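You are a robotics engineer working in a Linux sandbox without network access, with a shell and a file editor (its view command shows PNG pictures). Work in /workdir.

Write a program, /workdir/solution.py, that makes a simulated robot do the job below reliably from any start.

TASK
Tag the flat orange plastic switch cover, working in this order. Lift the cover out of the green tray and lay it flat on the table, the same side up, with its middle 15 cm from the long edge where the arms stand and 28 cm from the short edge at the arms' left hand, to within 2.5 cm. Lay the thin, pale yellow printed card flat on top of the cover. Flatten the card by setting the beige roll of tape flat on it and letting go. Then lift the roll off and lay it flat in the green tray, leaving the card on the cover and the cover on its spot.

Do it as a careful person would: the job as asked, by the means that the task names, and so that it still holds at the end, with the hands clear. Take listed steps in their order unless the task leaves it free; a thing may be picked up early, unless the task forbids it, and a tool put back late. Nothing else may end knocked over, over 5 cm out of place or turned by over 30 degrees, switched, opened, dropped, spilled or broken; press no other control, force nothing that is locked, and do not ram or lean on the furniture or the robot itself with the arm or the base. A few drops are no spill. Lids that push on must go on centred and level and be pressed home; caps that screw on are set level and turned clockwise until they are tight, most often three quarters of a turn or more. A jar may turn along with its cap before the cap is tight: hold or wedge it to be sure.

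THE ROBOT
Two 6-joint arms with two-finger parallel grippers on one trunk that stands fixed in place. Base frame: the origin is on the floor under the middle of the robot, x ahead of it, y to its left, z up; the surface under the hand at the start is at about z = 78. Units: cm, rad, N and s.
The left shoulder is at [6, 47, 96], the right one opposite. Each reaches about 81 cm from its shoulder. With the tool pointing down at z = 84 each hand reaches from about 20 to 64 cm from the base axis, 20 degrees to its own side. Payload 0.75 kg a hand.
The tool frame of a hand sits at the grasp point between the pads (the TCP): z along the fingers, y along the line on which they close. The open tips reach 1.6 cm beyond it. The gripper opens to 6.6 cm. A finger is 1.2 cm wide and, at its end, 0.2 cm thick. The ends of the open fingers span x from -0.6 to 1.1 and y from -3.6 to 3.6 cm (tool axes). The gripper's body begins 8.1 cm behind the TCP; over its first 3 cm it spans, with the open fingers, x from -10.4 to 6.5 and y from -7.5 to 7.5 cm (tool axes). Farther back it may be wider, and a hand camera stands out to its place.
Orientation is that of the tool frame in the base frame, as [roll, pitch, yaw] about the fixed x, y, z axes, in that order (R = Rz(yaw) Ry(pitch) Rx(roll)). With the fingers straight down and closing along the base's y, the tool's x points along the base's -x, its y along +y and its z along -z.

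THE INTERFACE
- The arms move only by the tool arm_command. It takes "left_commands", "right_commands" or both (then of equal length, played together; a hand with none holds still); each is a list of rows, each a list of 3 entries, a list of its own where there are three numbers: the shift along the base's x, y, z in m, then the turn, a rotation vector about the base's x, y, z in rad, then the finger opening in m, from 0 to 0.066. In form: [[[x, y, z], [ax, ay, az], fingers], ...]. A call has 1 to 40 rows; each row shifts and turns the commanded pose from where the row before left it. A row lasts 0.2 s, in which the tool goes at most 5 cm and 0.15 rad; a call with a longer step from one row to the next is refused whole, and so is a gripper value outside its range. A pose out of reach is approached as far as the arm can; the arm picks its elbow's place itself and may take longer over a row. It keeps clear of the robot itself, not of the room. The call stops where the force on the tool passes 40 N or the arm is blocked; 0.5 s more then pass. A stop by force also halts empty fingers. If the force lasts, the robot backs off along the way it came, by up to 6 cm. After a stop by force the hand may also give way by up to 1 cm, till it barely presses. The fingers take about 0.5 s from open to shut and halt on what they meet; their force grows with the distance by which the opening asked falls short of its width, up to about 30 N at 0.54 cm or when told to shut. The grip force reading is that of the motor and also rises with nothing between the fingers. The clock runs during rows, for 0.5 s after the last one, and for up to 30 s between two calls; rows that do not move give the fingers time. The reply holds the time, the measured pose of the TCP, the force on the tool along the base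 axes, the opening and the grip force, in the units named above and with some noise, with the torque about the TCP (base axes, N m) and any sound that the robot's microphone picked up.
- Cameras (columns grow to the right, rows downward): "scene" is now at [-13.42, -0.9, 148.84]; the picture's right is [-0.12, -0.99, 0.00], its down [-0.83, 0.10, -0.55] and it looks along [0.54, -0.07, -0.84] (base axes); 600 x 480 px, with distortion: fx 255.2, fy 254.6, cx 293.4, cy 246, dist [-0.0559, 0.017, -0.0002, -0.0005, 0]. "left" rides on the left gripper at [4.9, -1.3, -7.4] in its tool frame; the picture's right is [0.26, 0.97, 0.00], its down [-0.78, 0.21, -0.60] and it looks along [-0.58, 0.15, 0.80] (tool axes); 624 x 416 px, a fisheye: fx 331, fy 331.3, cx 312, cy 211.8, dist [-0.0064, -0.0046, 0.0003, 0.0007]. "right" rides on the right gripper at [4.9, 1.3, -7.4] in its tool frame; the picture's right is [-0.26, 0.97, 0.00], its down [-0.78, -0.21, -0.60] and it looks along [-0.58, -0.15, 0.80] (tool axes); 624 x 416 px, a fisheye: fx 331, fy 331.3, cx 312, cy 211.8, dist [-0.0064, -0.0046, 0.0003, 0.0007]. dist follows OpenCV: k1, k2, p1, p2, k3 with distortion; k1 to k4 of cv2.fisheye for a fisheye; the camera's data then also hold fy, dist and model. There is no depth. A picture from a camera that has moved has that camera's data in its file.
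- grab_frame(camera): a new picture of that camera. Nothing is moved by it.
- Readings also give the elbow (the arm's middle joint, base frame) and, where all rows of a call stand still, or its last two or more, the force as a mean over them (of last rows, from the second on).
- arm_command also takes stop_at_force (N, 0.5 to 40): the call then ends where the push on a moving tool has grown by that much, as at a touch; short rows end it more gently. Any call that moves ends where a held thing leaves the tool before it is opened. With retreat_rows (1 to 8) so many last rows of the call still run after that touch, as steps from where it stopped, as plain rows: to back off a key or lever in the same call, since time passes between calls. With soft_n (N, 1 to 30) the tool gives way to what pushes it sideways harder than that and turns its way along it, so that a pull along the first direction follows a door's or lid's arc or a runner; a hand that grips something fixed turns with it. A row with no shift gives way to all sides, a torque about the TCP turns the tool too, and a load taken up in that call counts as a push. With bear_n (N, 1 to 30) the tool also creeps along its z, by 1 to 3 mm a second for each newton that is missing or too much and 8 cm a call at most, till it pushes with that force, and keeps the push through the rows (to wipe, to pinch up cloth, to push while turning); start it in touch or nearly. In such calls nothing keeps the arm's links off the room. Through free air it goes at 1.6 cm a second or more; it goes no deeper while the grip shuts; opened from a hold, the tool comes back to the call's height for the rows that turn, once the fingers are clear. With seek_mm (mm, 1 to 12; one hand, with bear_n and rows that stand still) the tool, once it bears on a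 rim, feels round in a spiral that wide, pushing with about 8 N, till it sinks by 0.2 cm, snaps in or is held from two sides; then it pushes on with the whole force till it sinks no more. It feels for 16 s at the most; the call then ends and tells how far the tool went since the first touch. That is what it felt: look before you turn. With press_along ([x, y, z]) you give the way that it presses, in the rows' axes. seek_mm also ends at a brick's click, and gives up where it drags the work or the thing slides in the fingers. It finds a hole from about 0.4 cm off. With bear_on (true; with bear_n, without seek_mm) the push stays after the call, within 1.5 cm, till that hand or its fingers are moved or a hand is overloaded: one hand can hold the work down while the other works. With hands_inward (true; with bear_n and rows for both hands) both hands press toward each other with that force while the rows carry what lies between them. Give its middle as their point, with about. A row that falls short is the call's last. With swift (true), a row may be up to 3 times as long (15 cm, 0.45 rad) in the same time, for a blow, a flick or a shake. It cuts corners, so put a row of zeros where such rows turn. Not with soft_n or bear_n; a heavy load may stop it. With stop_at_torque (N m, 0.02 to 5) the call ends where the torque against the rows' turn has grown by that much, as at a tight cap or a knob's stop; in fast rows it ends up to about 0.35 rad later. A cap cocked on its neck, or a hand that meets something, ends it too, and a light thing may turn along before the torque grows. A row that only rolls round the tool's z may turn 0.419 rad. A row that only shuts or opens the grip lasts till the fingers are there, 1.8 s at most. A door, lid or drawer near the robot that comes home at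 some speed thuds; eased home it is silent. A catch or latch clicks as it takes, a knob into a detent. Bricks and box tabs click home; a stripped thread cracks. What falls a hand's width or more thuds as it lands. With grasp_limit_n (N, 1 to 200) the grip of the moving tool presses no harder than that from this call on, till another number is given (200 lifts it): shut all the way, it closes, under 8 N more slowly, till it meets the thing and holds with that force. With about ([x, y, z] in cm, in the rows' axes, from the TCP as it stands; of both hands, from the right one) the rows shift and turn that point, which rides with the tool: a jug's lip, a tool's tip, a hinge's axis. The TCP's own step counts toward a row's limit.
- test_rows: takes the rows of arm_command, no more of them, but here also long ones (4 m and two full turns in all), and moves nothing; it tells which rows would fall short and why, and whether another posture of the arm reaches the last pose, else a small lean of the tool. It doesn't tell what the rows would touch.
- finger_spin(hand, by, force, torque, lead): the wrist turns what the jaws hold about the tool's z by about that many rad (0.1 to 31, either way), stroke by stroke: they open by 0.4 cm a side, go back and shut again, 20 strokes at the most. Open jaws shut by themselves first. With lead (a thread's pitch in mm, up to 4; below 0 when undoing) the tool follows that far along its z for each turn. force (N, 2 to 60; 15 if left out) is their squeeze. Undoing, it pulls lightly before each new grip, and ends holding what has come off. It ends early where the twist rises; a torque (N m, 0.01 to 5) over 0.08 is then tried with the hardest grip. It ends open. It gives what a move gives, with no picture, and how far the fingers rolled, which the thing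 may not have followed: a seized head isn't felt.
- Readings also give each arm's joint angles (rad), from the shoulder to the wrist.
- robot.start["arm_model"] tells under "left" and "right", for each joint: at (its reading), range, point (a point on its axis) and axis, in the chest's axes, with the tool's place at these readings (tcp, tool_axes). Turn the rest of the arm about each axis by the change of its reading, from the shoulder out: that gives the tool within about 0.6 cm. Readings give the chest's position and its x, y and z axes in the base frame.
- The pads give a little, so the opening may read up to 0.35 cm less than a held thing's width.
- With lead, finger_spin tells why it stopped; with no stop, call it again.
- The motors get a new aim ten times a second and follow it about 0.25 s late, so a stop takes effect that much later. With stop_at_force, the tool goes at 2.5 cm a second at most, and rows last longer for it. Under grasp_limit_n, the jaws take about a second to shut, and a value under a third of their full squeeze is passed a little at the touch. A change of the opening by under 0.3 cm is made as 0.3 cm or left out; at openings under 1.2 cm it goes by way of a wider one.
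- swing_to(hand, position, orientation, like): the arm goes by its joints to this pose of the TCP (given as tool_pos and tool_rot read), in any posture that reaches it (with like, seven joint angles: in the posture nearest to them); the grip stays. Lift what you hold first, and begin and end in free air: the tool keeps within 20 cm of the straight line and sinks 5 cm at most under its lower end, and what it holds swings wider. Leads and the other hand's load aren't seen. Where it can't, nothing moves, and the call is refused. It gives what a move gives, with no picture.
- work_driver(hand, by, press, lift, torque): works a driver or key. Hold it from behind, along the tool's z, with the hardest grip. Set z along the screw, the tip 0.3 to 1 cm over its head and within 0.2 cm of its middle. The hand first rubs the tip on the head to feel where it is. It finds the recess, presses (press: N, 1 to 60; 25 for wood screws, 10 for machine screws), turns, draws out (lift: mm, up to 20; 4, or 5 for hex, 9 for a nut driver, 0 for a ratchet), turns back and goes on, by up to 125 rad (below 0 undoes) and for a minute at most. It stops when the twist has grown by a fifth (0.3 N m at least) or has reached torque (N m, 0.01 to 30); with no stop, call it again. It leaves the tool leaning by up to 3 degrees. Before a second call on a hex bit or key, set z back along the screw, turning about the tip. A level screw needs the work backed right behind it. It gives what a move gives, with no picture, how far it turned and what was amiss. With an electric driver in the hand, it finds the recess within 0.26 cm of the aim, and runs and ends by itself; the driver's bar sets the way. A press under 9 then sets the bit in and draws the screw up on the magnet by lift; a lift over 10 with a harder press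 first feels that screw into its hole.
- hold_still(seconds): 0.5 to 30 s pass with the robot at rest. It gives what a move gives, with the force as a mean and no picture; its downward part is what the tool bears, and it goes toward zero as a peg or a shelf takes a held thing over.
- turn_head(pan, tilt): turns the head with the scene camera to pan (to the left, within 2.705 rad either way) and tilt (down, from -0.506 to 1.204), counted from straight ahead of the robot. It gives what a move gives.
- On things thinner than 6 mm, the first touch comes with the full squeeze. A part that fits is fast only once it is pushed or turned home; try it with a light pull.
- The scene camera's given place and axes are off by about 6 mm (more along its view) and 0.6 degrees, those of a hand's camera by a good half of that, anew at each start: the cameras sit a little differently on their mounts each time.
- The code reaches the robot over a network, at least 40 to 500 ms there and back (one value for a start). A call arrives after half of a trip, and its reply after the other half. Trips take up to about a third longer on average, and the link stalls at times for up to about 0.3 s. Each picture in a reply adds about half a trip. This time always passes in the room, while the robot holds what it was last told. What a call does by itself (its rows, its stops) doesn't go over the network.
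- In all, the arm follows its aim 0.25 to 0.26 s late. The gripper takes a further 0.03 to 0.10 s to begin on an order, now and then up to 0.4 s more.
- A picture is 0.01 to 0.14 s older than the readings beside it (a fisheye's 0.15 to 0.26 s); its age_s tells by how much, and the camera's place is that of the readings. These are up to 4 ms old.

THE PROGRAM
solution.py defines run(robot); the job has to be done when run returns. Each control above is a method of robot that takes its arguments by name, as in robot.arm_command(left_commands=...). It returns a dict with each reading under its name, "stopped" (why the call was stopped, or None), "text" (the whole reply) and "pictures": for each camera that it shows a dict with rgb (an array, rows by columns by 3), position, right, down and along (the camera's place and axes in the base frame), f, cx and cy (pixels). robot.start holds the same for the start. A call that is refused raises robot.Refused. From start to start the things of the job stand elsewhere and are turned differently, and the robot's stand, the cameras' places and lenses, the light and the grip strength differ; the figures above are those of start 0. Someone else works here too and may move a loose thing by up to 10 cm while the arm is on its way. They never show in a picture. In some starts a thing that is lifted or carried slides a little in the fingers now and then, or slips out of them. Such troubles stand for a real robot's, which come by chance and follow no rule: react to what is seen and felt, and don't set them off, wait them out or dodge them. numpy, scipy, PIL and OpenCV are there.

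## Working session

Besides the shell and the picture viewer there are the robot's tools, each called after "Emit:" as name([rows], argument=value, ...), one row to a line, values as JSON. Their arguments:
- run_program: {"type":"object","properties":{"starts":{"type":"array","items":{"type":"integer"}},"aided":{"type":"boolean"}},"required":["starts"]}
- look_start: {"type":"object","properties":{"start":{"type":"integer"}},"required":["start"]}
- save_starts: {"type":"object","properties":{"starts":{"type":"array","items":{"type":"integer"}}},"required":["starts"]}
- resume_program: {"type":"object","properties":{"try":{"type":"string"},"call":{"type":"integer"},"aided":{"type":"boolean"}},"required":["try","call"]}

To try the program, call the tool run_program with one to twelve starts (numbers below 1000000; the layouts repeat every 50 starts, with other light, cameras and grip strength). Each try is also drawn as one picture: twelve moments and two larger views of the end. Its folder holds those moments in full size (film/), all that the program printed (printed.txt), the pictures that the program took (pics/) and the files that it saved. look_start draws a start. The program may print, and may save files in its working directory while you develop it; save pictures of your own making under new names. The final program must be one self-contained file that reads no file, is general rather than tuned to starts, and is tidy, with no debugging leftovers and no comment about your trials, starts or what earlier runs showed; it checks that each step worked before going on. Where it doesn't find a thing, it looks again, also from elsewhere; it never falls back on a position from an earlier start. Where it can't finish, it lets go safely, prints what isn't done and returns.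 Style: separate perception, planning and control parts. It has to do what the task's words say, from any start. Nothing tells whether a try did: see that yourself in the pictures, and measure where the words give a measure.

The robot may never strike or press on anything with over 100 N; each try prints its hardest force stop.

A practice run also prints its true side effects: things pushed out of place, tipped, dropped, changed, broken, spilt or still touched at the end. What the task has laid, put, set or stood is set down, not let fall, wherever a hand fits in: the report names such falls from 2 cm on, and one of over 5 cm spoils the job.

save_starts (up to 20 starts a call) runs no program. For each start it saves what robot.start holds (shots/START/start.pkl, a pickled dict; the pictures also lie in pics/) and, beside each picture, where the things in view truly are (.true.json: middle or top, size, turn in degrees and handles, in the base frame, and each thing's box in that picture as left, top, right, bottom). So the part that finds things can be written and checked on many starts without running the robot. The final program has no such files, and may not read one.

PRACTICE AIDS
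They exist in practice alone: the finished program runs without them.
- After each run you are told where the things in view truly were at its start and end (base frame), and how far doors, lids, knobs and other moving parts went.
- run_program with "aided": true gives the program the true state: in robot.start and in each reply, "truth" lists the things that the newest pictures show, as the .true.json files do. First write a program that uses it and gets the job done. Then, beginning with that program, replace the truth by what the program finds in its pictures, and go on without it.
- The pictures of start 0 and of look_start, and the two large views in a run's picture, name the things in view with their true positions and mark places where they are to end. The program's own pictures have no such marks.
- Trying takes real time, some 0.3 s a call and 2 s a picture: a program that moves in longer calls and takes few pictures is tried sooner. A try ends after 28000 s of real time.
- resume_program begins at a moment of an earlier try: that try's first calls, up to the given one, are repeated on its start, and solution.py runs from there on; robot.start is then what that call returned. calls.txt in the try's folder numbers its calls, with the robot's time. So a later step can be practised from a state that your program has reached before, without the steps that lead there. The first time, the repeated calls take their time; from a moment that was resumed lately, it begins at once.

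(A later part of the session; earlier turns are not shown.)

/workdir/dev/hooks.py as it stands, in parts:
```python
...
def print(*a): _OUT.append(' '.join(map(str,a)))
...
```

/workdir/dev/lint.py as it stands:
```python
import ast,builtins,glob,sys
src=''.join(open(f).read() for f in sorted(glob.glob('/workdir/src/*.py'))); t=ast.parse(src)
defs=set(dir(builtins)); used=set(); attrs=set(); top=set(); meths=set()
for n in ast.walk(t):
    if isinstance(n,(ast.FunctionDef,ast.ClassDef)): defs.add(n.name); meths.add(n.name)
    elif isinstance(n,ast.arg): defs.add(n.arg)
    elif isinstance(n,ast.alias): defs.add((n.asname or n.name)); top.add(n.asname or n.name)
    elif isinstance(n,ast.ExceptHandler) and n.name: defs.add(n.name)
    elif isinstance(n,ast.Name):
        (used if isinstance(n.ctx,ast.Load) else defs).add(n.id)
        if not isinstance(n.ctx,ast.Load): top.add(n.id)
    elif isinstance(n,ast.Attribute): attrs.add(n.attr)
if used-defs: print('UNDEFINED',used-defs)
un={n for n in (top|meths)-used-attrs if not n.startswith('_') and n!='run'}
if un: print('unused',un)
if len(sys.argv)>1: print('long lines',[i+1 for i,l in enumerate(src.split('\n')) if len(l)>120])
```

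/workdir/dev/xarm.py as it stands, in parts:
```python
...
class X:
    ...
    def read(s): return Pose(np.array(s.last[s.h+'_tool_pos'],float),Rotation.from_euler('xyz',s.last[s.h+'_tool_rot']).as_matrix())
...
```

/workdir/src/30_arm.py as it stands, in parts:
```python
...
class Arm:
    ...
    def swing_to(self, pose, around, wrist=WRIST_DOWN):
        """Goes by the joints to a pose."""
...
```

```bash
cd /workdir; python3 - <<'P'
import re
t=open('runs/029_start68/dbg.txt').read()
for m in re.finditer(r'DRAG (\S+) \(array\((.*?)\), np.float64\((\d+).*\n.*\n.*swing_to.*q (\[.*\])\n.*cardT(\[.*?\])(?:.*\n)+?.*at(\[.*?\]).*touch_down F (.*)',t): print(*m.groups())
P
```

```text
13.9 [-2.66,  2.77,  0.  ] 46 [ 0.14  0.95  1.01  0.8   0.74 -2.77] [76.2, 15.2, 78.0] [38.23 14.51 80.76] [1.46, -2.5, 6.41]
20.5 [-4.78, -0.05,  0.  ] 46 [ 0.45  1.04  0.83 -0.1   0.51  1.7 ] [76.2, 15.2, 78.0] [69.75 15.97 79.11] [-14.01, 8.05, 9.09]
20.5 [-4.53, -0.03,  0.  ] 46 [ 0.45  1.03  0.83 -0.12  0.53  1.71] [76.2, 15.2, 78.0] [69.71 15.94 79.14] [-15.98, 9.3, 9.43]
20.4 [-4.48, -0.04,  0.  ] 46 [ 0.45  1.04  0.82 -0.1   0.52  1.69] [76.1, 15.2, 78.0] [69.6  15.78 79.09] [-17.28, 9.24, 9.64]
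20.0 [-4.51, -0.05,  0.  ] 46 [ 0.35  1.03  0.83  0.1   0.52 -1.7 ] [76.0, 15.2, 78.0] [69.38 15.28 79.17] [-17.71, 10.11, 8.71]
19.5 [-4.1 , -0.03,  0.  ] 46 [ 0.36  0.97  1.    0.11  0.39 -0.91] [75.8, 15.2, 78.0] [69.77 15.19 79.67] [-15.17, 8.77, 8.95]
19.6 [-4.05, -0.04,  0.  ] 46 [ 0.36  0.96  1.02  0.1   0.38 -0.9 ] [75.8, 15.2, 78.0] [69.37 15.49 79.68] [-10.1, 5.37, 8.76]
19.7 [-4.03, -0.02,  0.  ] 46 [ 0.36  0.96  1.02  0.12  0.39 -0.93] [75.8, 15.2, 78.0] [69.28 15.28 79.58] [-4.93, 3.58, 9.1]
19.8 [-4.03, -0.04,  0.  ] 46 [ 0.36  0.97  1.01  0.09  0.39 -0.89] [75.8, 15.2, 78.0] [69.15 15.41 79.61] [-11.12, 6.18, 8.79]
19.8 [-4.05, -0.04,  0.  ] 46 [ 0.36  0.97  1.    0.09  0.39 -0.89] [75.8, 15.2, 78.0] [69.33 15.21 79.52] [-18.11, 9.86, 9.19]
19.9 [-4.29, -0.05,  0.  ] 46 [ 0.36  0.96  1.03  0.1   0.37 -0.9 ] [75.8, 15.2, 78.0] [69.27 15.53 79.61] [-3.66, 2.06, 8.09]
20.0 [-4.11, -0.04,  0.  ] 46 [ 0.36  0.98  0.98  0.1   0.41 -0.9 ] [75.9, 15.2, 78.0] [69.45 15.1  79.62] [-16.6, 9.18, 8.73]
20.0 [-4.15, -0.03,  0.  ] 46 [ 0.36  0.99  0.97  0.1   0.4  -0.9 ] [75.9, 15.2, 78.0] [69.62 15.29 79.56] [-5.17, 3.74, 8.78]
20.0 [-4.13, -0.03,  0.  ] 46 [ 0.36  0.97  1.    0.11  0.39 -0.92] [75.9, 15.2, 78.0] [69.95 15.15 79.8 ] [-13.43, 7.61, 8.55]
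19.8 [-4.39, -0.04,  0.  ] 46 [ 0.37  0.96  1.02  0.08  0.39 -0.88] [75.9, 15.2, 78.0] [69.32 15.31 79.62] [-3.56, 2.43, 8.48]
19.9 [-4.33, -0.05,  0.  ] 46 [ 0.36  0.96  1.03  0.11  0.38 -0.91] [75.9, 15.2, 78.0] [69.29 15.36 79.63] [-5.73, 3.75, 8.59]
20.1 [-4.16, -0.04,  0.  ] 46 [ 0.36  0.96  1.01  0.11  0.39 -0.91] [75.9, 15.1, 78.0] [69.62 15.23 79.59] [-4.93, 3.43, 8.49]
19.9 [-4.38, -0.04,  0.  ] 46 [ 0.36  0.96  1.02  0.12  0.39 -0.92] [75.9, 15.1, 78.0] [69.33 15.52 79.62] [-1.67, 1.65, 8.48]
20.0 [-4.17, -0.03,  0.  ] 46 [ 0.36  0.98  0.99  0.09  0.39 -0.9 ] [75.9, 15.1, 78.0] [69.81 15.17 79.7 ] [-11.73, 6.85, 8.48]
20.1 [-4.18, -0.03,  0.  ] 46 [ 0.36  0.97  1.02  0.1   0.38 -0.91] [75.9, 15.1, 78.0] [69.41 15.18 79.59] [-6.75, 4.78, 8.69]
20.1 [-4.18, -0.04,  0.  ] 46 [ 0.35  1.01  0.87  0.12  0.5  -1.71] [75.9, 15.1, 78.0] [69.2  15.19 79.13] [-5.83, 3.78, 8.84]
19.8 [-4.28, -0.05,  0.  ] 46 [ 0.37  0.97  1.    0.08  0.4  -0.88] [75.8, 15.1, 78.0] [69.61 15.13 79.63] [-11.57, 7.6, 8.45]
19.8 [-4.1 , -0.04,  0.  ] 46 [ 0.36  0.97  1.01  0.1   0.39 -0.9 ] [75.8, 15.1, 78.0] [69.07 15.33 79.64] [-13.82, 7.89, 9.15]
20.1 [-4.1 , -0.03,  0.  ] 46 [ 0.36  0.98  0.99  0.1   0.4  -0.91] [75.9, 15.1, 78.0] [69.65 14.99 79.63] [-18.87, 10.26, 9.03]
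20.0 [-4.1 , -0.03,  0.  ] 46 [ 0.36  0.98  0.99  0.1   0.39 -0.9 ] [75.9, 15.1, 78.0] [69.65 15.23 79.65] [-5.22, 3.43, 8.75]
20.0 [-4.34, -0.04,  0.  ] 46 [ 0.36  0.96  1.02  0.12  0.39 -0.92] [75.9, 15.1, 78.0] [69.28 15.36 79.6 ] [-7.29, 4.87, 8.4]
20.0 [-4.1 , -0.03,  0.  ] 46 [ 0.36  0.98  0.99  0.11  0.4  -0.92] [75.9, 15.1, 78.0] [69.51 15.14 79.68] [-13.97, 8.37, 8.82]
19.9 [-4.32, -0.05,  0.  ] 46 [ 0.36  0.96  1.02  0.12  0.38 -0.92] [75.9, 15.0, 78.0] [69.31 15.2  79.62] [-6.95, 3.56, 9.1]
```

```bash
cd /workdir; grep -n "overlap" -B1 runs/029_start68/dbg.txt | grep -o "pic [0-9]*" | head -6 | tr '\n' ' '; python3 dev/R.py 2 0.95 029_start68:74,$(grep "overlap" -B1 runs/029_start68/dbg.txt | grep -o "pic [0-9]*" | sed -n 6p | cut -c5-)
```

```text
pic 74 pic 93 pic 112 pic 131 pic 150 pic 169 
```

View /tmp/m.png

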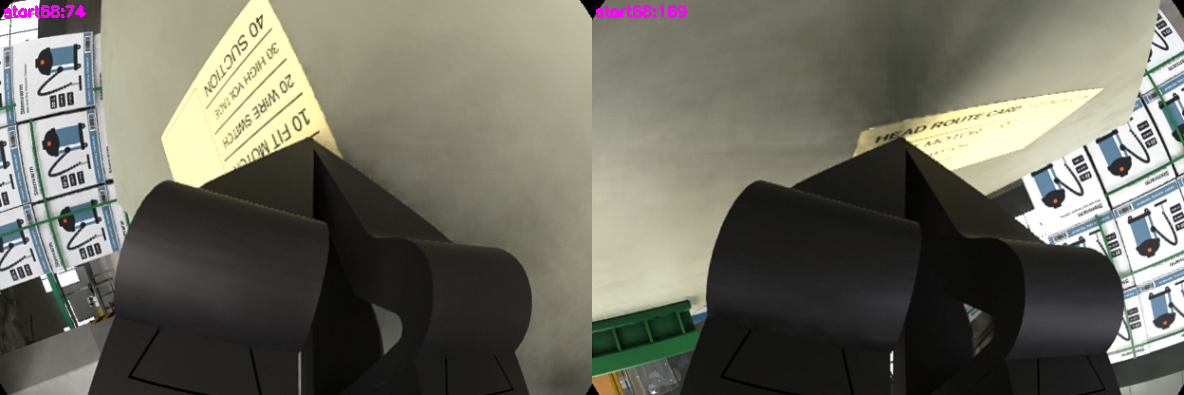

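```bash
cd /workdir && ls && ls src dev && wc -l src/* && cat dev/build.sh
```

```text
dev
pics
runs
shots
solution.py
src
start0
dev:
L.py
R.py
base0.py
base1.py
build.sh
calls.py
chk.py
e1.py
e2.py
e3.py
e4.py
e5.py
ed.py
fr.py
hooks.py
kin0.py
lay.sh
lg.sh
lib0.py
lint.py
mont.py
mp.py
rel.py
sc.py
sim.py
summ.py
sv.py
sv2.py
t1.py
t10.py
t11.py
t12.py
t13.py
t14.py
t15.py
t16.py
t17.py
t18.py
t19.py
t2.py
t20.py
t21.py
t22.py
t23.py
t3.py
t4.py
t5.py
t6.py
t7.py
t8.py
t9.py
xarm.py
zoom.py

src:
00_head.py
10_view.py
20_kin.py
25_plan.py
27_card.py
30_arm.py
40_job.py
  229 src/00_head.py
  519 src/10_view.py
   71 src/20_kin.py
  233 src/25_plan.py
  291 src/27_card.py
  199 src/30_arm.py
  464 src/40_job.py
 2006 total
#!/bin/sh
cd /workdir; if [ "$1" = final ]; then cat src/*.py > solution.py; else cat src/*.py dev/hooks.py | sed "s/^#STOP/_STOP='$1'.split()/" > solution.py; fi; python3 -c "import ast;ast.parse(open('solution.py').read())"; wc -l solution.py
python3 dev/lint.py
```

```bash
cd /workdir && cat src/00_head* src/20_kin* src/25_plan*
```

```text
"""Tag the switch cover: cover onto its spot, card onto the cover, flatten it with the roll, roll into the tray.

The file has four parts: geometry and the sizes of things, perception, planning, control.
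Lengths are in cm and angles in rad, in the robot's base frame, unless a name says otherwise.
"""
from contextlib import suppress
from dataclasses import dataclass
from itertools import product

import cv2
import numpy as np
from scipy.ndimage import gaussian_filter1d, maximum_filter1d
from scipy.optimize import least_squares
from scipy.spatial.transform import Rotation

# ======================================================================================================
# Geometry and the sizes of things
# ======================================================================================================

UP = np.array([0.0, 0.0, 1.0])
LEVEL = np.array([1.0, 1.0, 0.0])   # times a vector: its level part
TABLE_Z = 78.0
SPOT_FROM_NEAR_EDGE = 15.0
SPOT_FROM_LEFT_EDGE = 28.0
EDGE_ROUNDING = 0.2             # the table's edge lies this far beyond where its top's colour ends
LEANING_TILT = 0.16             # a thing that looks more tilted than this leans on something
FULL_OPENING = 6.6
FINGER_X = (-0.07, 0.97)        # a fingertip's span along the tool's x
TIP = 1.6                       # how far the fingertips reach beyond the TCP


def turn(vector):
    return Rotation.from_rotvec(vector).as_matrix()


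def turn_vector(axes):
    return Rotation.from_matrix(axes).as_rotvec()


def about_z(angle):
    c, s = np.cos(angle), np.sin(angle)
    return np.array([[c, -s, 0.0], [s, c, 0.0], [0.0, 0.0, 1.0]])


def about_y(angle):
    c, s = np.cos(angle), np.sin(angle)
    return np.array([[c, 0.0, s], [0.0, 1.0, 0.0], [-s, 0.0, c]])


def heading(angle):
    return np.array([np.cos(angle), np.sin(angle), 0.0])


def wrap(angle, period=2 * np.pi):
    return (angle + period / 2) % period - period / 2


def unit(vectors):
    return vectors / (np.linalg.norm(vectors, axis=-1, keepdims=True) + 1e-12)


def flat_distance(a, b):
    return float(np.hypot(a[0] - b[0], a[1] - b[1]))


def corner_distance(a, b):
    """Signed distance from a corner, given the signed distances from its two faces."""
    return np.hypot(np.maximum(a, 0.0), np.maximum(b, 0.0)) + np.minimum(np.maximum(a, b), 0.0)


def box_points(*spans):
    """A grid of points that fills a box, given its span along each axis."""
    lines = [np.linspace(low, high, 1 + int(np.ceil((high - low) / 2.6))) for low, high in spans]
    return np.array(list(product(*lines)))


@dataclass
class Pose:
    """A position and three axes (the columns of a rotation matrix)."""
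    position: np.ndarray
    axes: np.ndarray

    @staticmethod
    def flat(x, y, z, yaw=0.0):
        return Pose(np.array([x, y, z], float), about_z(yaw))

    def __matmul__(self, other):
        return Pose(self.place(other.position), self.axes @ other.axes)

    def inverse(self):
        return Pose(-self.axes.T @ self.position, self.axes.T)

    def place(self, points):
        return np.asarray(points, float) @ self.axes.T + self.position

    def local(self, points):
        return (np.asarray(points, float) - self.position) @ self.axes

    def shifted(self, shift):
        return Pose(self.position + shift, self.axes)

    def raised(self, height):
        return self.shifted(height * UP)

    def toward(self, other, share):
        swing = turn_vector(other.axes @ self.axes.T)
        return Pose(self.position + share * (other.position - self.position), turn(share * swing) @ self.axes)

    @property
    def yaw(self):
        return float(np.arctan2(self.axes[1, 0] - self.axes[0, 1], self.axes[0, 0] + self.axes[1, 1]))

    @property
    def tilt(self):
        return float(np.arccos(np.clip(self.axes[2, 2], -1.0, 1.0)))

    def levelled(self):
        return Pose.flat(*self.position, self.yaw)

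    def levelling(self):
        """The smallest rotation that makes this pose's z axis vertical."""
        return turn(unit(np.cross(self.axes[:, 2], UP)) * self.tilt)


@dataclass(frozen=True)
class Shape:
    """A box or an upright cylinder, perhaps hollow above a floor; its frame sits in the middle of its underside."""
    name: str
    length: float
    width: float
    height: float
    round: bool = False
    hollow: object = None
    floor: float = 0.0

    def rim(self, z):
        if self.round:
            angles = np.linspace(0.0, 2 * np.pi, 40, endpoint=False)
            flat = np.c_[np.cos(angles), np.sin(angles)] * self.width / 2
        else:
            flat = np.array([[1, 1], [-1, 1], [-1, -1], [1, -1]]) * [self.length / 2, self.width / 2]
        return np.c_[flat, np.full(len(flat), z)]

    @property
    def corners(self):
        return np.vstack([self.rim(0.0), self.rim(self.height)]) if self.height else self.rim(0.0)

    @property
    def skeleton(self):
        """Points spread over the whole shape."""
        if self.round:
            return self.corners
        return box_points((-self.length / 2, self.length / 2), (-self.width / 2, self.width / 2), (0.0, self.height))

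    def side_distance(self, points):
        """Signed distance of points (in the shape's frame) from its footprint, seen from above."""
        flat = np.asarray(points, float)[..., :2]
        if self.round:
            return np.linalg.norm(flat, axis=-1) - self.width / 2
        return corner_distance(*np.moveaxis(np.abs(flat) - [self.length / 2, self.width / 2], -1, 0))

    def distance(self, points):
        """Signed distance of points (in the shape's frame) from its surface."""
        points = np.asarray(points, float)
        solid = corner_distance(self.side_distance(points), np.abs(points[..., 2] - self.height / 2) - self.height / 2)
        return np.maximum(solid, -self.hollow.distance(points - self.floor * UP)) if self.hollow else solid


COVER = Shape("cover", 11.0, 6.0, 1.8)
CARD = Shape("card", 12.7, 7.6, 0.0)
ROLL = Shape("roll", 11.0, 11.0, 4.8, round=True, hollow=Shape("bore", 7.6, 7.6, 40.0, round=True), floor=-10.0)
TRAY = Shape("tray", 26.0, 20.0, 6.0, hollow=Shape("well", 22.0, 16.0, 40.0), floor=0.8)
TABLE = Shape("table", 60.0, 100.0, 4.0)
CLUTTER = Shape("other things", 60.0, 40.0, 17.0)


@dataclass
class Scene:
    """The things' poses and the table's near left corner, whose x runs along the left edge and y off the table."""
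    corner: Pose
    poses: dict

    @property
    def table(self):
        return self.corner @ Pose.flat(TABLE.length / 2, -TABLE.width / 2, -TABLE.height)

    @property
    def spot(self):
        return self.corner.place([SPOT_FROM_NEAR_EDGE, -SPOT_FROM_LEFT_EDGE, 0.0])

    @property
    def clutter(self):
        """The part of the table beyond the tray, which is left to whatever else stands there."""
        tray_end = self.corner.local(self.poses[TRAY].place(TRAY.corners))[:, 1].min()
        return self.corner @ Pose.flat(TABLE.length / 2, tray_end - 4.0 - CLUTTER.width / 2, 0.0)

    def top(self, shape):
        return self.poses[shape].place([0.0, 0.0, shape.height])

    def lies_on(self, shape):
        """What a thing lies flat on; None if it leans."""
        pose = self.poses[shape]
        return None if pose.tilt > LEANING_TILT else self.support(shape, pose.position)[0]

    def overlaps(self, upper, lower):
        """Whether, seen from above, one thing reaches over another."""
        return lower.side_distance(self.poses[lower].local(self.poses[upper].place(upper.skeleton))).min() < -0.3

    def apart(self, one, other):
        return flat_distance(self.poses[one].position, self.poses[other].position)

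    def with_pose(self, shape, pose):
        return Scene(self.corner, {**self.poses, shape: pose})

    def shifted(self, shift):
        return Scene(self.corner.shifted(shift), {shape: pose.shifted(shift) for shape, pose in self.poses.items()})

    def support(self, shape, position):
        """What a thing with its middle at this position would lie on, and at which height."""
        def beside(other):
            return other.side_distance(self.poses[other].local(position)) if other in self.poses else np.inf

        if shape is not TRAY and beside(TRAY) < 0.0:
            return TRAY, TABLE_Z + TRAY.floor
        if shape in (CARD, ROLL) and beside(COVER) < shape.width / 2 - 2.0:
            return COVER, self.poses[COVER].position[2] + COVER.height
        return TABLE, TABLE_Z


# ======================================================================================================
# Planning
# ======================================================================================================

class Kinematics:
    """An arm with a base turn, shoulder, elbow and a three-joint wrist, built from the robot's own model."""

    def __init__(self, start, side):
        model = start["arm_model"][side]
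        points = np.array(model["point"], float)
        self.shoulder = points[1] + start["chest position"]
        self.signs = np.array([1.0, 0, 0, 1, 0, 1]) * (np.sign(model["axis"][0][2]) - 1) + 1
        self.upper = np.linalg.norm(points[3] - points[1])
        self.fore = np.linalg.norm(points[5] - points[3])
        self.hand = np.linalg.norm(model["tcp"] - points[5])
        self.crank = np.arccos((points[3] - points[1])[2] / self.upper) - model["at"][1]
        self.limits = np.delete(np.array(model["range"], float), 2, axis=0)

    def chain(self, joints):
        """Elbow, wrist and tool pose."""
        q = joints * self.signs
        elbow = self.shoulder + self.upper * (about_z(q[0]) @ about_y(q[1] + self.crank))[:, 2]
        forearm = about_z(q[0]) @ about_y(q[1] + q[2])
        wrist = elbow + self.fore * forearm[:, 2]
        axes = forearm @ about_z(q[3]) @ about_y(q[4]) @ about_z(q[5])
        return elbow, wrist, Pose(wrist + self.hand * axes[:, 2], axes)

    def forward(self, joints):
        return self.chain(joints)[2]

    def posture(self, pose, wrist):
        """The joint angles that give a tool pose with the elbow up and the wrist bent down (+1) or up (-1); or None."""
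        reach = pose.position - self.hand * pose.axes[:, 2] - self.shoulder
        distance = np.linalg.norm(reach)
        cosine = (distance ** 2 - self.upper ** 2 - self.fore ** 2) / (2 * self.upper * self.fore)
        if abs(cosine) > 1.0:
            return None
        bend, base = np.arccos(cosine), np.arctan2(reach[1], reach[0])
        lean = np.arccos(reach[2] / distance) - np.arctan2(self.fore * np.sin(bend), self.upper + self.fore * cosine)
        m = wrist * (about_z(base) @ about_y(lean + bend)).T @ pose.axes
        joints = self.signs * [base, lean - self.crank, bend + self.crank, np.arctan2(m[1, 2], m[0, 2]),
                               wrist * np.arccos(np.clip(wrist * m[2, 2], -1, 1)), np.arctan2(m[2, 1], -m[2, 0])]
        return joints if np.all((joints > self.limits[:, 0]) & (joints < self.limits[:, 1])) else None

    def room(self, joints):
        """How far the joints are from their ends, from a stretched elbow and from a straight wrist (weighted rad)."""
        ends = np.minimum(joints - self.limits[:, 0], self.limits[:, 1] - joints) * [1, 1, 1, 0.3, 0.5, 0.3]
        return min(ends.min(), 0.5 * (joints[2] - 0.7), 0.5 * (abs(joints[4]) - 0.2))


def tool_axes(azimuth, tilt, roll=0.0):
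    """A tool that points down, leans by tilt with its tips toward azimuth, and is rolled about its own axis.

    With no roll the fingers close level and the hand's camera is on the lower side.
    """
    return about_z(azimuth) @ about_y(np.pi - tilt) @ about_z(roll)


def at_finger(point, axes, back=0.0):
    """The tool pose that puts the spot between the fingers, so far back from their tips, at a point."""
    return Pose(np.asarray(point, float) - axes @ [np.mean(FINGER_X), 0.0, TIP - back], axes)


def at_height(pose, z):
    return pose.raised(z - pose.position[2])


def viewpoint(axes, point, distance=10.0):
    """The tool pose from which the hand's camera has a good view of a point."""
    return Pose(point - axes @ [-2.5, 0.0, distance], axes)


HAND_PARTS = (box_points((-2.5, 2.5), (-7.5, 7.5), (-9.5, -7.5)),       # the fingers' rail
              box_points((-10.8, -6.0), (-2.3, 2.3), (-13.5, -9.8)),    # the bracket
              box_points((3.5, 6.5), (-2.6, 2.6), (-9.5, -7.0)),        # the camera
              box_points((-2.6, 2.6), (-2.6, 2.6), (-22.0, -11.0)))     # the motor and the wrist
HAND_BODY = np.vstack(HAND_PARTS)
WRIST_DOWN, WRIST_UP = 1, -1
CARD_OVERLAP = 1.7              # how far the fingers reach onto the card
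CARD_INSIDE = 1.3               # how far the card's middle stays inside the table's edge, at the least
CARD_RELEASE = 1.8              # how high over the cover the card's near edge is when the fingers open
RUN_UP = 1.2                    # how far from the card's edge a nudge begins
CARD_OVERHANG = 3.9             # how far the card should stand out over that edge
CAMERA_X = 4.9                  # a hand's camera sees what lies below this along the tool's x


def hand_points(opening):
    """Points on the hand (tool frame), and the gap that each needs, which grows away from the fingertips."""
    fingers = [finger_corners(opening, side, back)[2:] for side in (-1, 1) for back in (0.4, -0.8, -2.0, -4.0)]
    tips = [finger_corners(opening, side)[:2] for side in (-1, 1)]
    points = np.vstack(tips + fingers + [HAND_BODY])
    return points, 0.1 + 0.08 * np.minimum(np.hypot(points[:, 0], points[:, 2] - TIP), 15.0)


class Surroundings:
    """What a hand and its load have to keep clear of. Things that aren't being worked on get a wider berth."""

    def __init__(self, scene, without=(), close=()):
        self.things = [(shape, pose, 0.0 if shape in close or shape is TRAY else 0.7)
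                       for shape, pose in scene.poses.items() if shape not in without]
        self.things += [(CLUTTER, scene.clutter, 0.0)] if TRAY in scene.poses else []
        self.table = scene.table

    def from_things(self, points):
        gaps = [shape.distance(pose.local(points)) - berth for shape, pose, berth in self.things]
        return np.min(gaps + [np.full(len(points), 99.0)], axis=0)

    def from_all(self, points):
        return np.minimum(self.from_things(points), TABLE.distance(self.table.local(points)))


@dataclass
class Choice:
    """One way to do something, with its cost."""
    cost: float
    pose: Pose = None
    then: object = None


def possible(choices):
    return [choice for choice in choices if choice.cost < np.inf]


def cheapest(choices):
    return min(choices, key=lambda choice: choice.cost, default=Choice(np.inf))


class ArmPlanner:
    """Judges tool poses and finds paths for one arm. All poses are true ones; the bias turns them into readings."""

    def __init__(self, start, side):
        self.side = side
        self.model = Kinematics(start, side)
        self.bias = NO_BIAS
        self.shunned = []       # tool axes with which a step has just failed
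        self.hands = {}

    def posture(self, pose, wrist=WRIST_DOWN):
        return self.model.posture(self.bias.reading(pose), wrist)

    def gaps(self, pose, opening, around):
        if opening not in self.hands:
            self.hands[opening] = hand_points(opening)
        points, needed = self.hands[opening]
        return around.from_all(pose.place(points)) - needed

    def cost(self, pose, opening, around, wrist=WRIST_DOWN):
        """How awkward a tool pose is; infinite where it's out of reach or the hand would touch something."""
        joints = self.posture(pose, wrist)
        if joints is None or self.model.room(joints) < 0.0:
            return np.inf
        gaps = self.gaps(pose, opening, around)
        if gaps.min() < 0.0:
            return np.inf
        return (5.0 * np.exp(-self.model.room(joints) / 0.06) + 3.0 * np.exp(-gaps[12:].min() / 0.6)
                + 2.0 * np.exp(-gaps[-len(HAND_BODY):].min() / 1.2) + 0.1 * abs(joints[5]) + 0.1 * abs(joints[3])
                + sum(1.0 for axes in self.shunned if np.trace(axes.T @ pose.axes) > 1.0 + 2.0 * np.cos(0.25)))

    def working_cost(self, pose, opening, around):
        """The cost of a pose at which a thing is lifted or set down, which also takes room above it."""
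        above = self.posture(pose.raised(6.0))
        if above is None or self.model.room(above) < 0.0:
            return np.inf
        return self.cost(pose, opening, around) + 3.0 * np.exp(-self.model.room(above) / 0.04)

    def swing(self, start, goal, opening, around):
        """A path of joint angles between two postures, arched as far as needed to keep the hand clear."""
        shares = np.linspace(0.0, 1.0, 21)[:, None]
        best, best_gap = None, -np.inf
        for arch in (0.0, 0.08, 0.16, 0.25, 0.35, 0.5):
            path = start + shares * (goal - start)
            path[:, 1] -= arch * np.minimum(1.0, 5.0 * np.minimum(shares, 1.0 - shares))[:, 0]
            gaps = [self.gaps(self.bias.true(self.model.forward(joints)), opening, around).min() for joints in path]
            gap = min(gaps[1:-1]) - min(gaps[0] - 0.3, gaps[-1] - 0.3, 3.0)
            if gap > best_gap:
                best, best_gap = path, gap
            if gap >= 0.0:
                break
        return best

    def carry(self, start, goal, load, around, clearance, wrist=WRIST_DOWN):
        """Tool poses from above start to above goal that keep the hand and its load (points) low but clear; or None."""
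        count = 2 + int(max(flat_distance(start.position, goal.position) / 2.0,
                            np.linalg.norm(turn_vector(goal.axes @ start.axes.T)) / 0.1))
        poses = [start.toward(goal, share) for share in np.linspace(0.0, 1.0, count)]
        levels = np.arange(goal.position[2], TABLE_Z + 26.0, 0.5)

        def clear(pose, gap):
            return around.from_all(pose.place(load)).min() > gap and self.gaps(pose, 3.0, around).min() > 0.5 * gap

        for gap in (clearance, 0.5 * clearance):
            heights = [next((z for z in levels if clear(at_height(pose, z), gap)), levels[-1]) for pose in poses]
            path = [at_height(pose, z) for pose, z in zip(poses, maximum_filter1d(heights, 3))]
            postures = [self.posture(pose, wrist) for pose in path]
            if all(joints is not None for joints in postures) and np.abs(np.diff(postures, axis=0)).max() < 0.7:
                return path
        return None

    def descent(self, pose, load, around):
        """How far the hand can sink until it or its load (points) is about to touch something."""
        for depth in np.arange(0.0, 30.0, 0.5):
            lower = pose.raised(-depth - 0.5)
            if around.from_all(lower.place(load)).min() < 0.8 or self.gaps(lower, 3.0, around).min() < 0.2:
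                return depth
        return 0.0


def grips(shape):
    """Ways to hold the cover (across its width) or the roll (by its wall): cost and tool pose in the thing's frame."""
    for tilt, roll in product(np.radians([0, 10, 20, 28, 35, 42]), (0.0, np.pi)):
        axes, cost = tool_axes(0.0, tilt, roll), 6.0 * tilt ** 3
        if shape is COVER:
            yield Choice(cost, at_finger([0.0, 0.0, 1.15], axes, back=0.7))
        else:
            for side, shallower in product((-1, 1), (0.0, 0.9) if tilt > 0.4 else (0.0,)):
                wall = side * (ROLL.width + ROLL.hollow.width) / 4
                yield Choice(cost + 2.0 * shallower, at_finger([0.0, wall, ROLL.height - 2.0 + shallower], axes, TIP))


def grip_opening(shape):
    return FULL_OPENING if shape is COVER else 4.4


def same_poses(shape, pose):
    """The poses in which a thing looks as it does in the given one."""
    return [pose @ Pose.flat(0, 0, 0, yaw) for yaw in np.arange(0.0, 2 * np.pi, np.pi / (12 if shape.round else 1))]


def pick_choices(planner, scene, shape, grip):
    around = Surroundings(scene, without=[COVER] if shape is COVER else [CARD], close=[shape, COVER])
    opening = grip_opening(shape)
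    for pose in same_poses(shape, scene.poses[shape]):
        tool = pose @ grip
        if planner.posture(viewpoint(tool.axes, scene.top(shape))) is not None:
            yield Choice(planner.working_cost(tool, opening, around), pose)


def place_choices(planner, scene, shape, grip, position, yaw=None):
    """The poses in which a thing held by a grip can be set down at a position; a given yaw is preferred."""
    support = scene.support(shape, position)[0]
    around = Surroundings(scene, without=[shape, CARD] if support is COVER else [shape], close=[support])
    for turned, along in product(np.arange(0.0, 2 * np.pi, np.pi / 12), (0.0, 2.5) if support is TRAY else (0.0,)):
        pose = Pose.flat(*position + along * scene.poses[TRAY].axes[:, 0], turned)
        gap = around.from_things(pose.place(shape.skeleton) + 0.3 * UP).min() if support is TABLE else 9.0
        if gap > 0.3:
            yield Choice(planner.working_cost(pose @ grip, grip_opening(shape), around) + 3.0 * np.exp(-gap)
                         + 0.6 * along + (0.0 if yaw is None else 1.5 * np.sin(turned - yaw) ** 2), pose)


@dataclass
class Leg:
    """One arm takes a thing by a grip and sets it down at a position."""
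    side: str
    grip: Pose
    pick: Pose
    place: Pose


def plan_leg(planner, scene, shape, position, yaw=None):
    """The cheapest way for one arm to bring a thing to a position."""
    best = Choice(np.inf)
    for grip in sorted(grips(shape), key=lambda choice: choice.cost):
        if grip.cost >= best.cost:
            break
        picks = possible(pick_choices(planner, scene, shape, grip.pose))
        places = picks and possible(place_choices(planner, scene, shape, grip.pose, position, yaw))
        for pick, place in product(picks, places):
            turned = wrap(place.pose.yaw - pick.pose.yaw)
            cost = grip.cost + pick.cost + place.cost + 0.3 * abs(turned)
            if cost < best.cost and abs(turned) < 2.0:
                wrists = [planner.posture(choice.pose @ grip.pose)[3:] for choice in (pick, place)]
                if np.abs(wrists[1] - wrists[0]).max() < 2.8:
                    best = Choice(cost, then=Leg(planner.side, grip.pose, pick.pose, place.pose))
    return best


def landing(planner, around, shape, held, leg, position):
    """The tool pose that sets a held thing down at a position, as level as the arm can."""
    place = Pose(position, leg.place.axes)
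    for share in (0.0, 0.5, 1.0):
        axes = (place @ held.inverse()).toward(place @ leg.grip, share).axes
        tool = Pose(position - axes @ held.position, axes)
        tool = tool.raised(position[2] - (tool @ held).place(shape.corners)[:, 2].min())
        if planner.cost(tool, grip_opening(shape), around) < np.inf:
            break
    return tool


def plan_transfer(planners, scene, shape, position, yaw=None):
    """The first leg of the cheapest way to bring a thing to a position, if need be by way of the other arm."""
    best = cheapest(plan_leg(planner, scene, shape, position, yaw) for planner in planners)
    relay_cost = 7.0
    giver, taker = sorted(planners, key=lambda p: flat_distance(p.model.shoulder, scene.poses[shape].position))
    for inward, y in product((8.0, 15.0), (0.0, -5.0, 5.0, -10.0, 10.0)):
        relay = np.array([scene.corner.position[0] + inward, y, TABLE_Z])
        if best.cost < relay_cost + 2.0 or scene.support(shape, relay)[0] is not TABLE:
            continue
        first = plan_leg(giver, scene, shape, relay)
        if first.cost + relay_cost < best.cost:
            later = scene.with_pose(shape, first.then.place)
            cost = first.cost + relay_cost + plan_leg(taker, later, shape, position, yaw).cost
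            best = min(best, Choice(cost, then=first.then), key=lambda choice: choice.cost)
    return best.then
```

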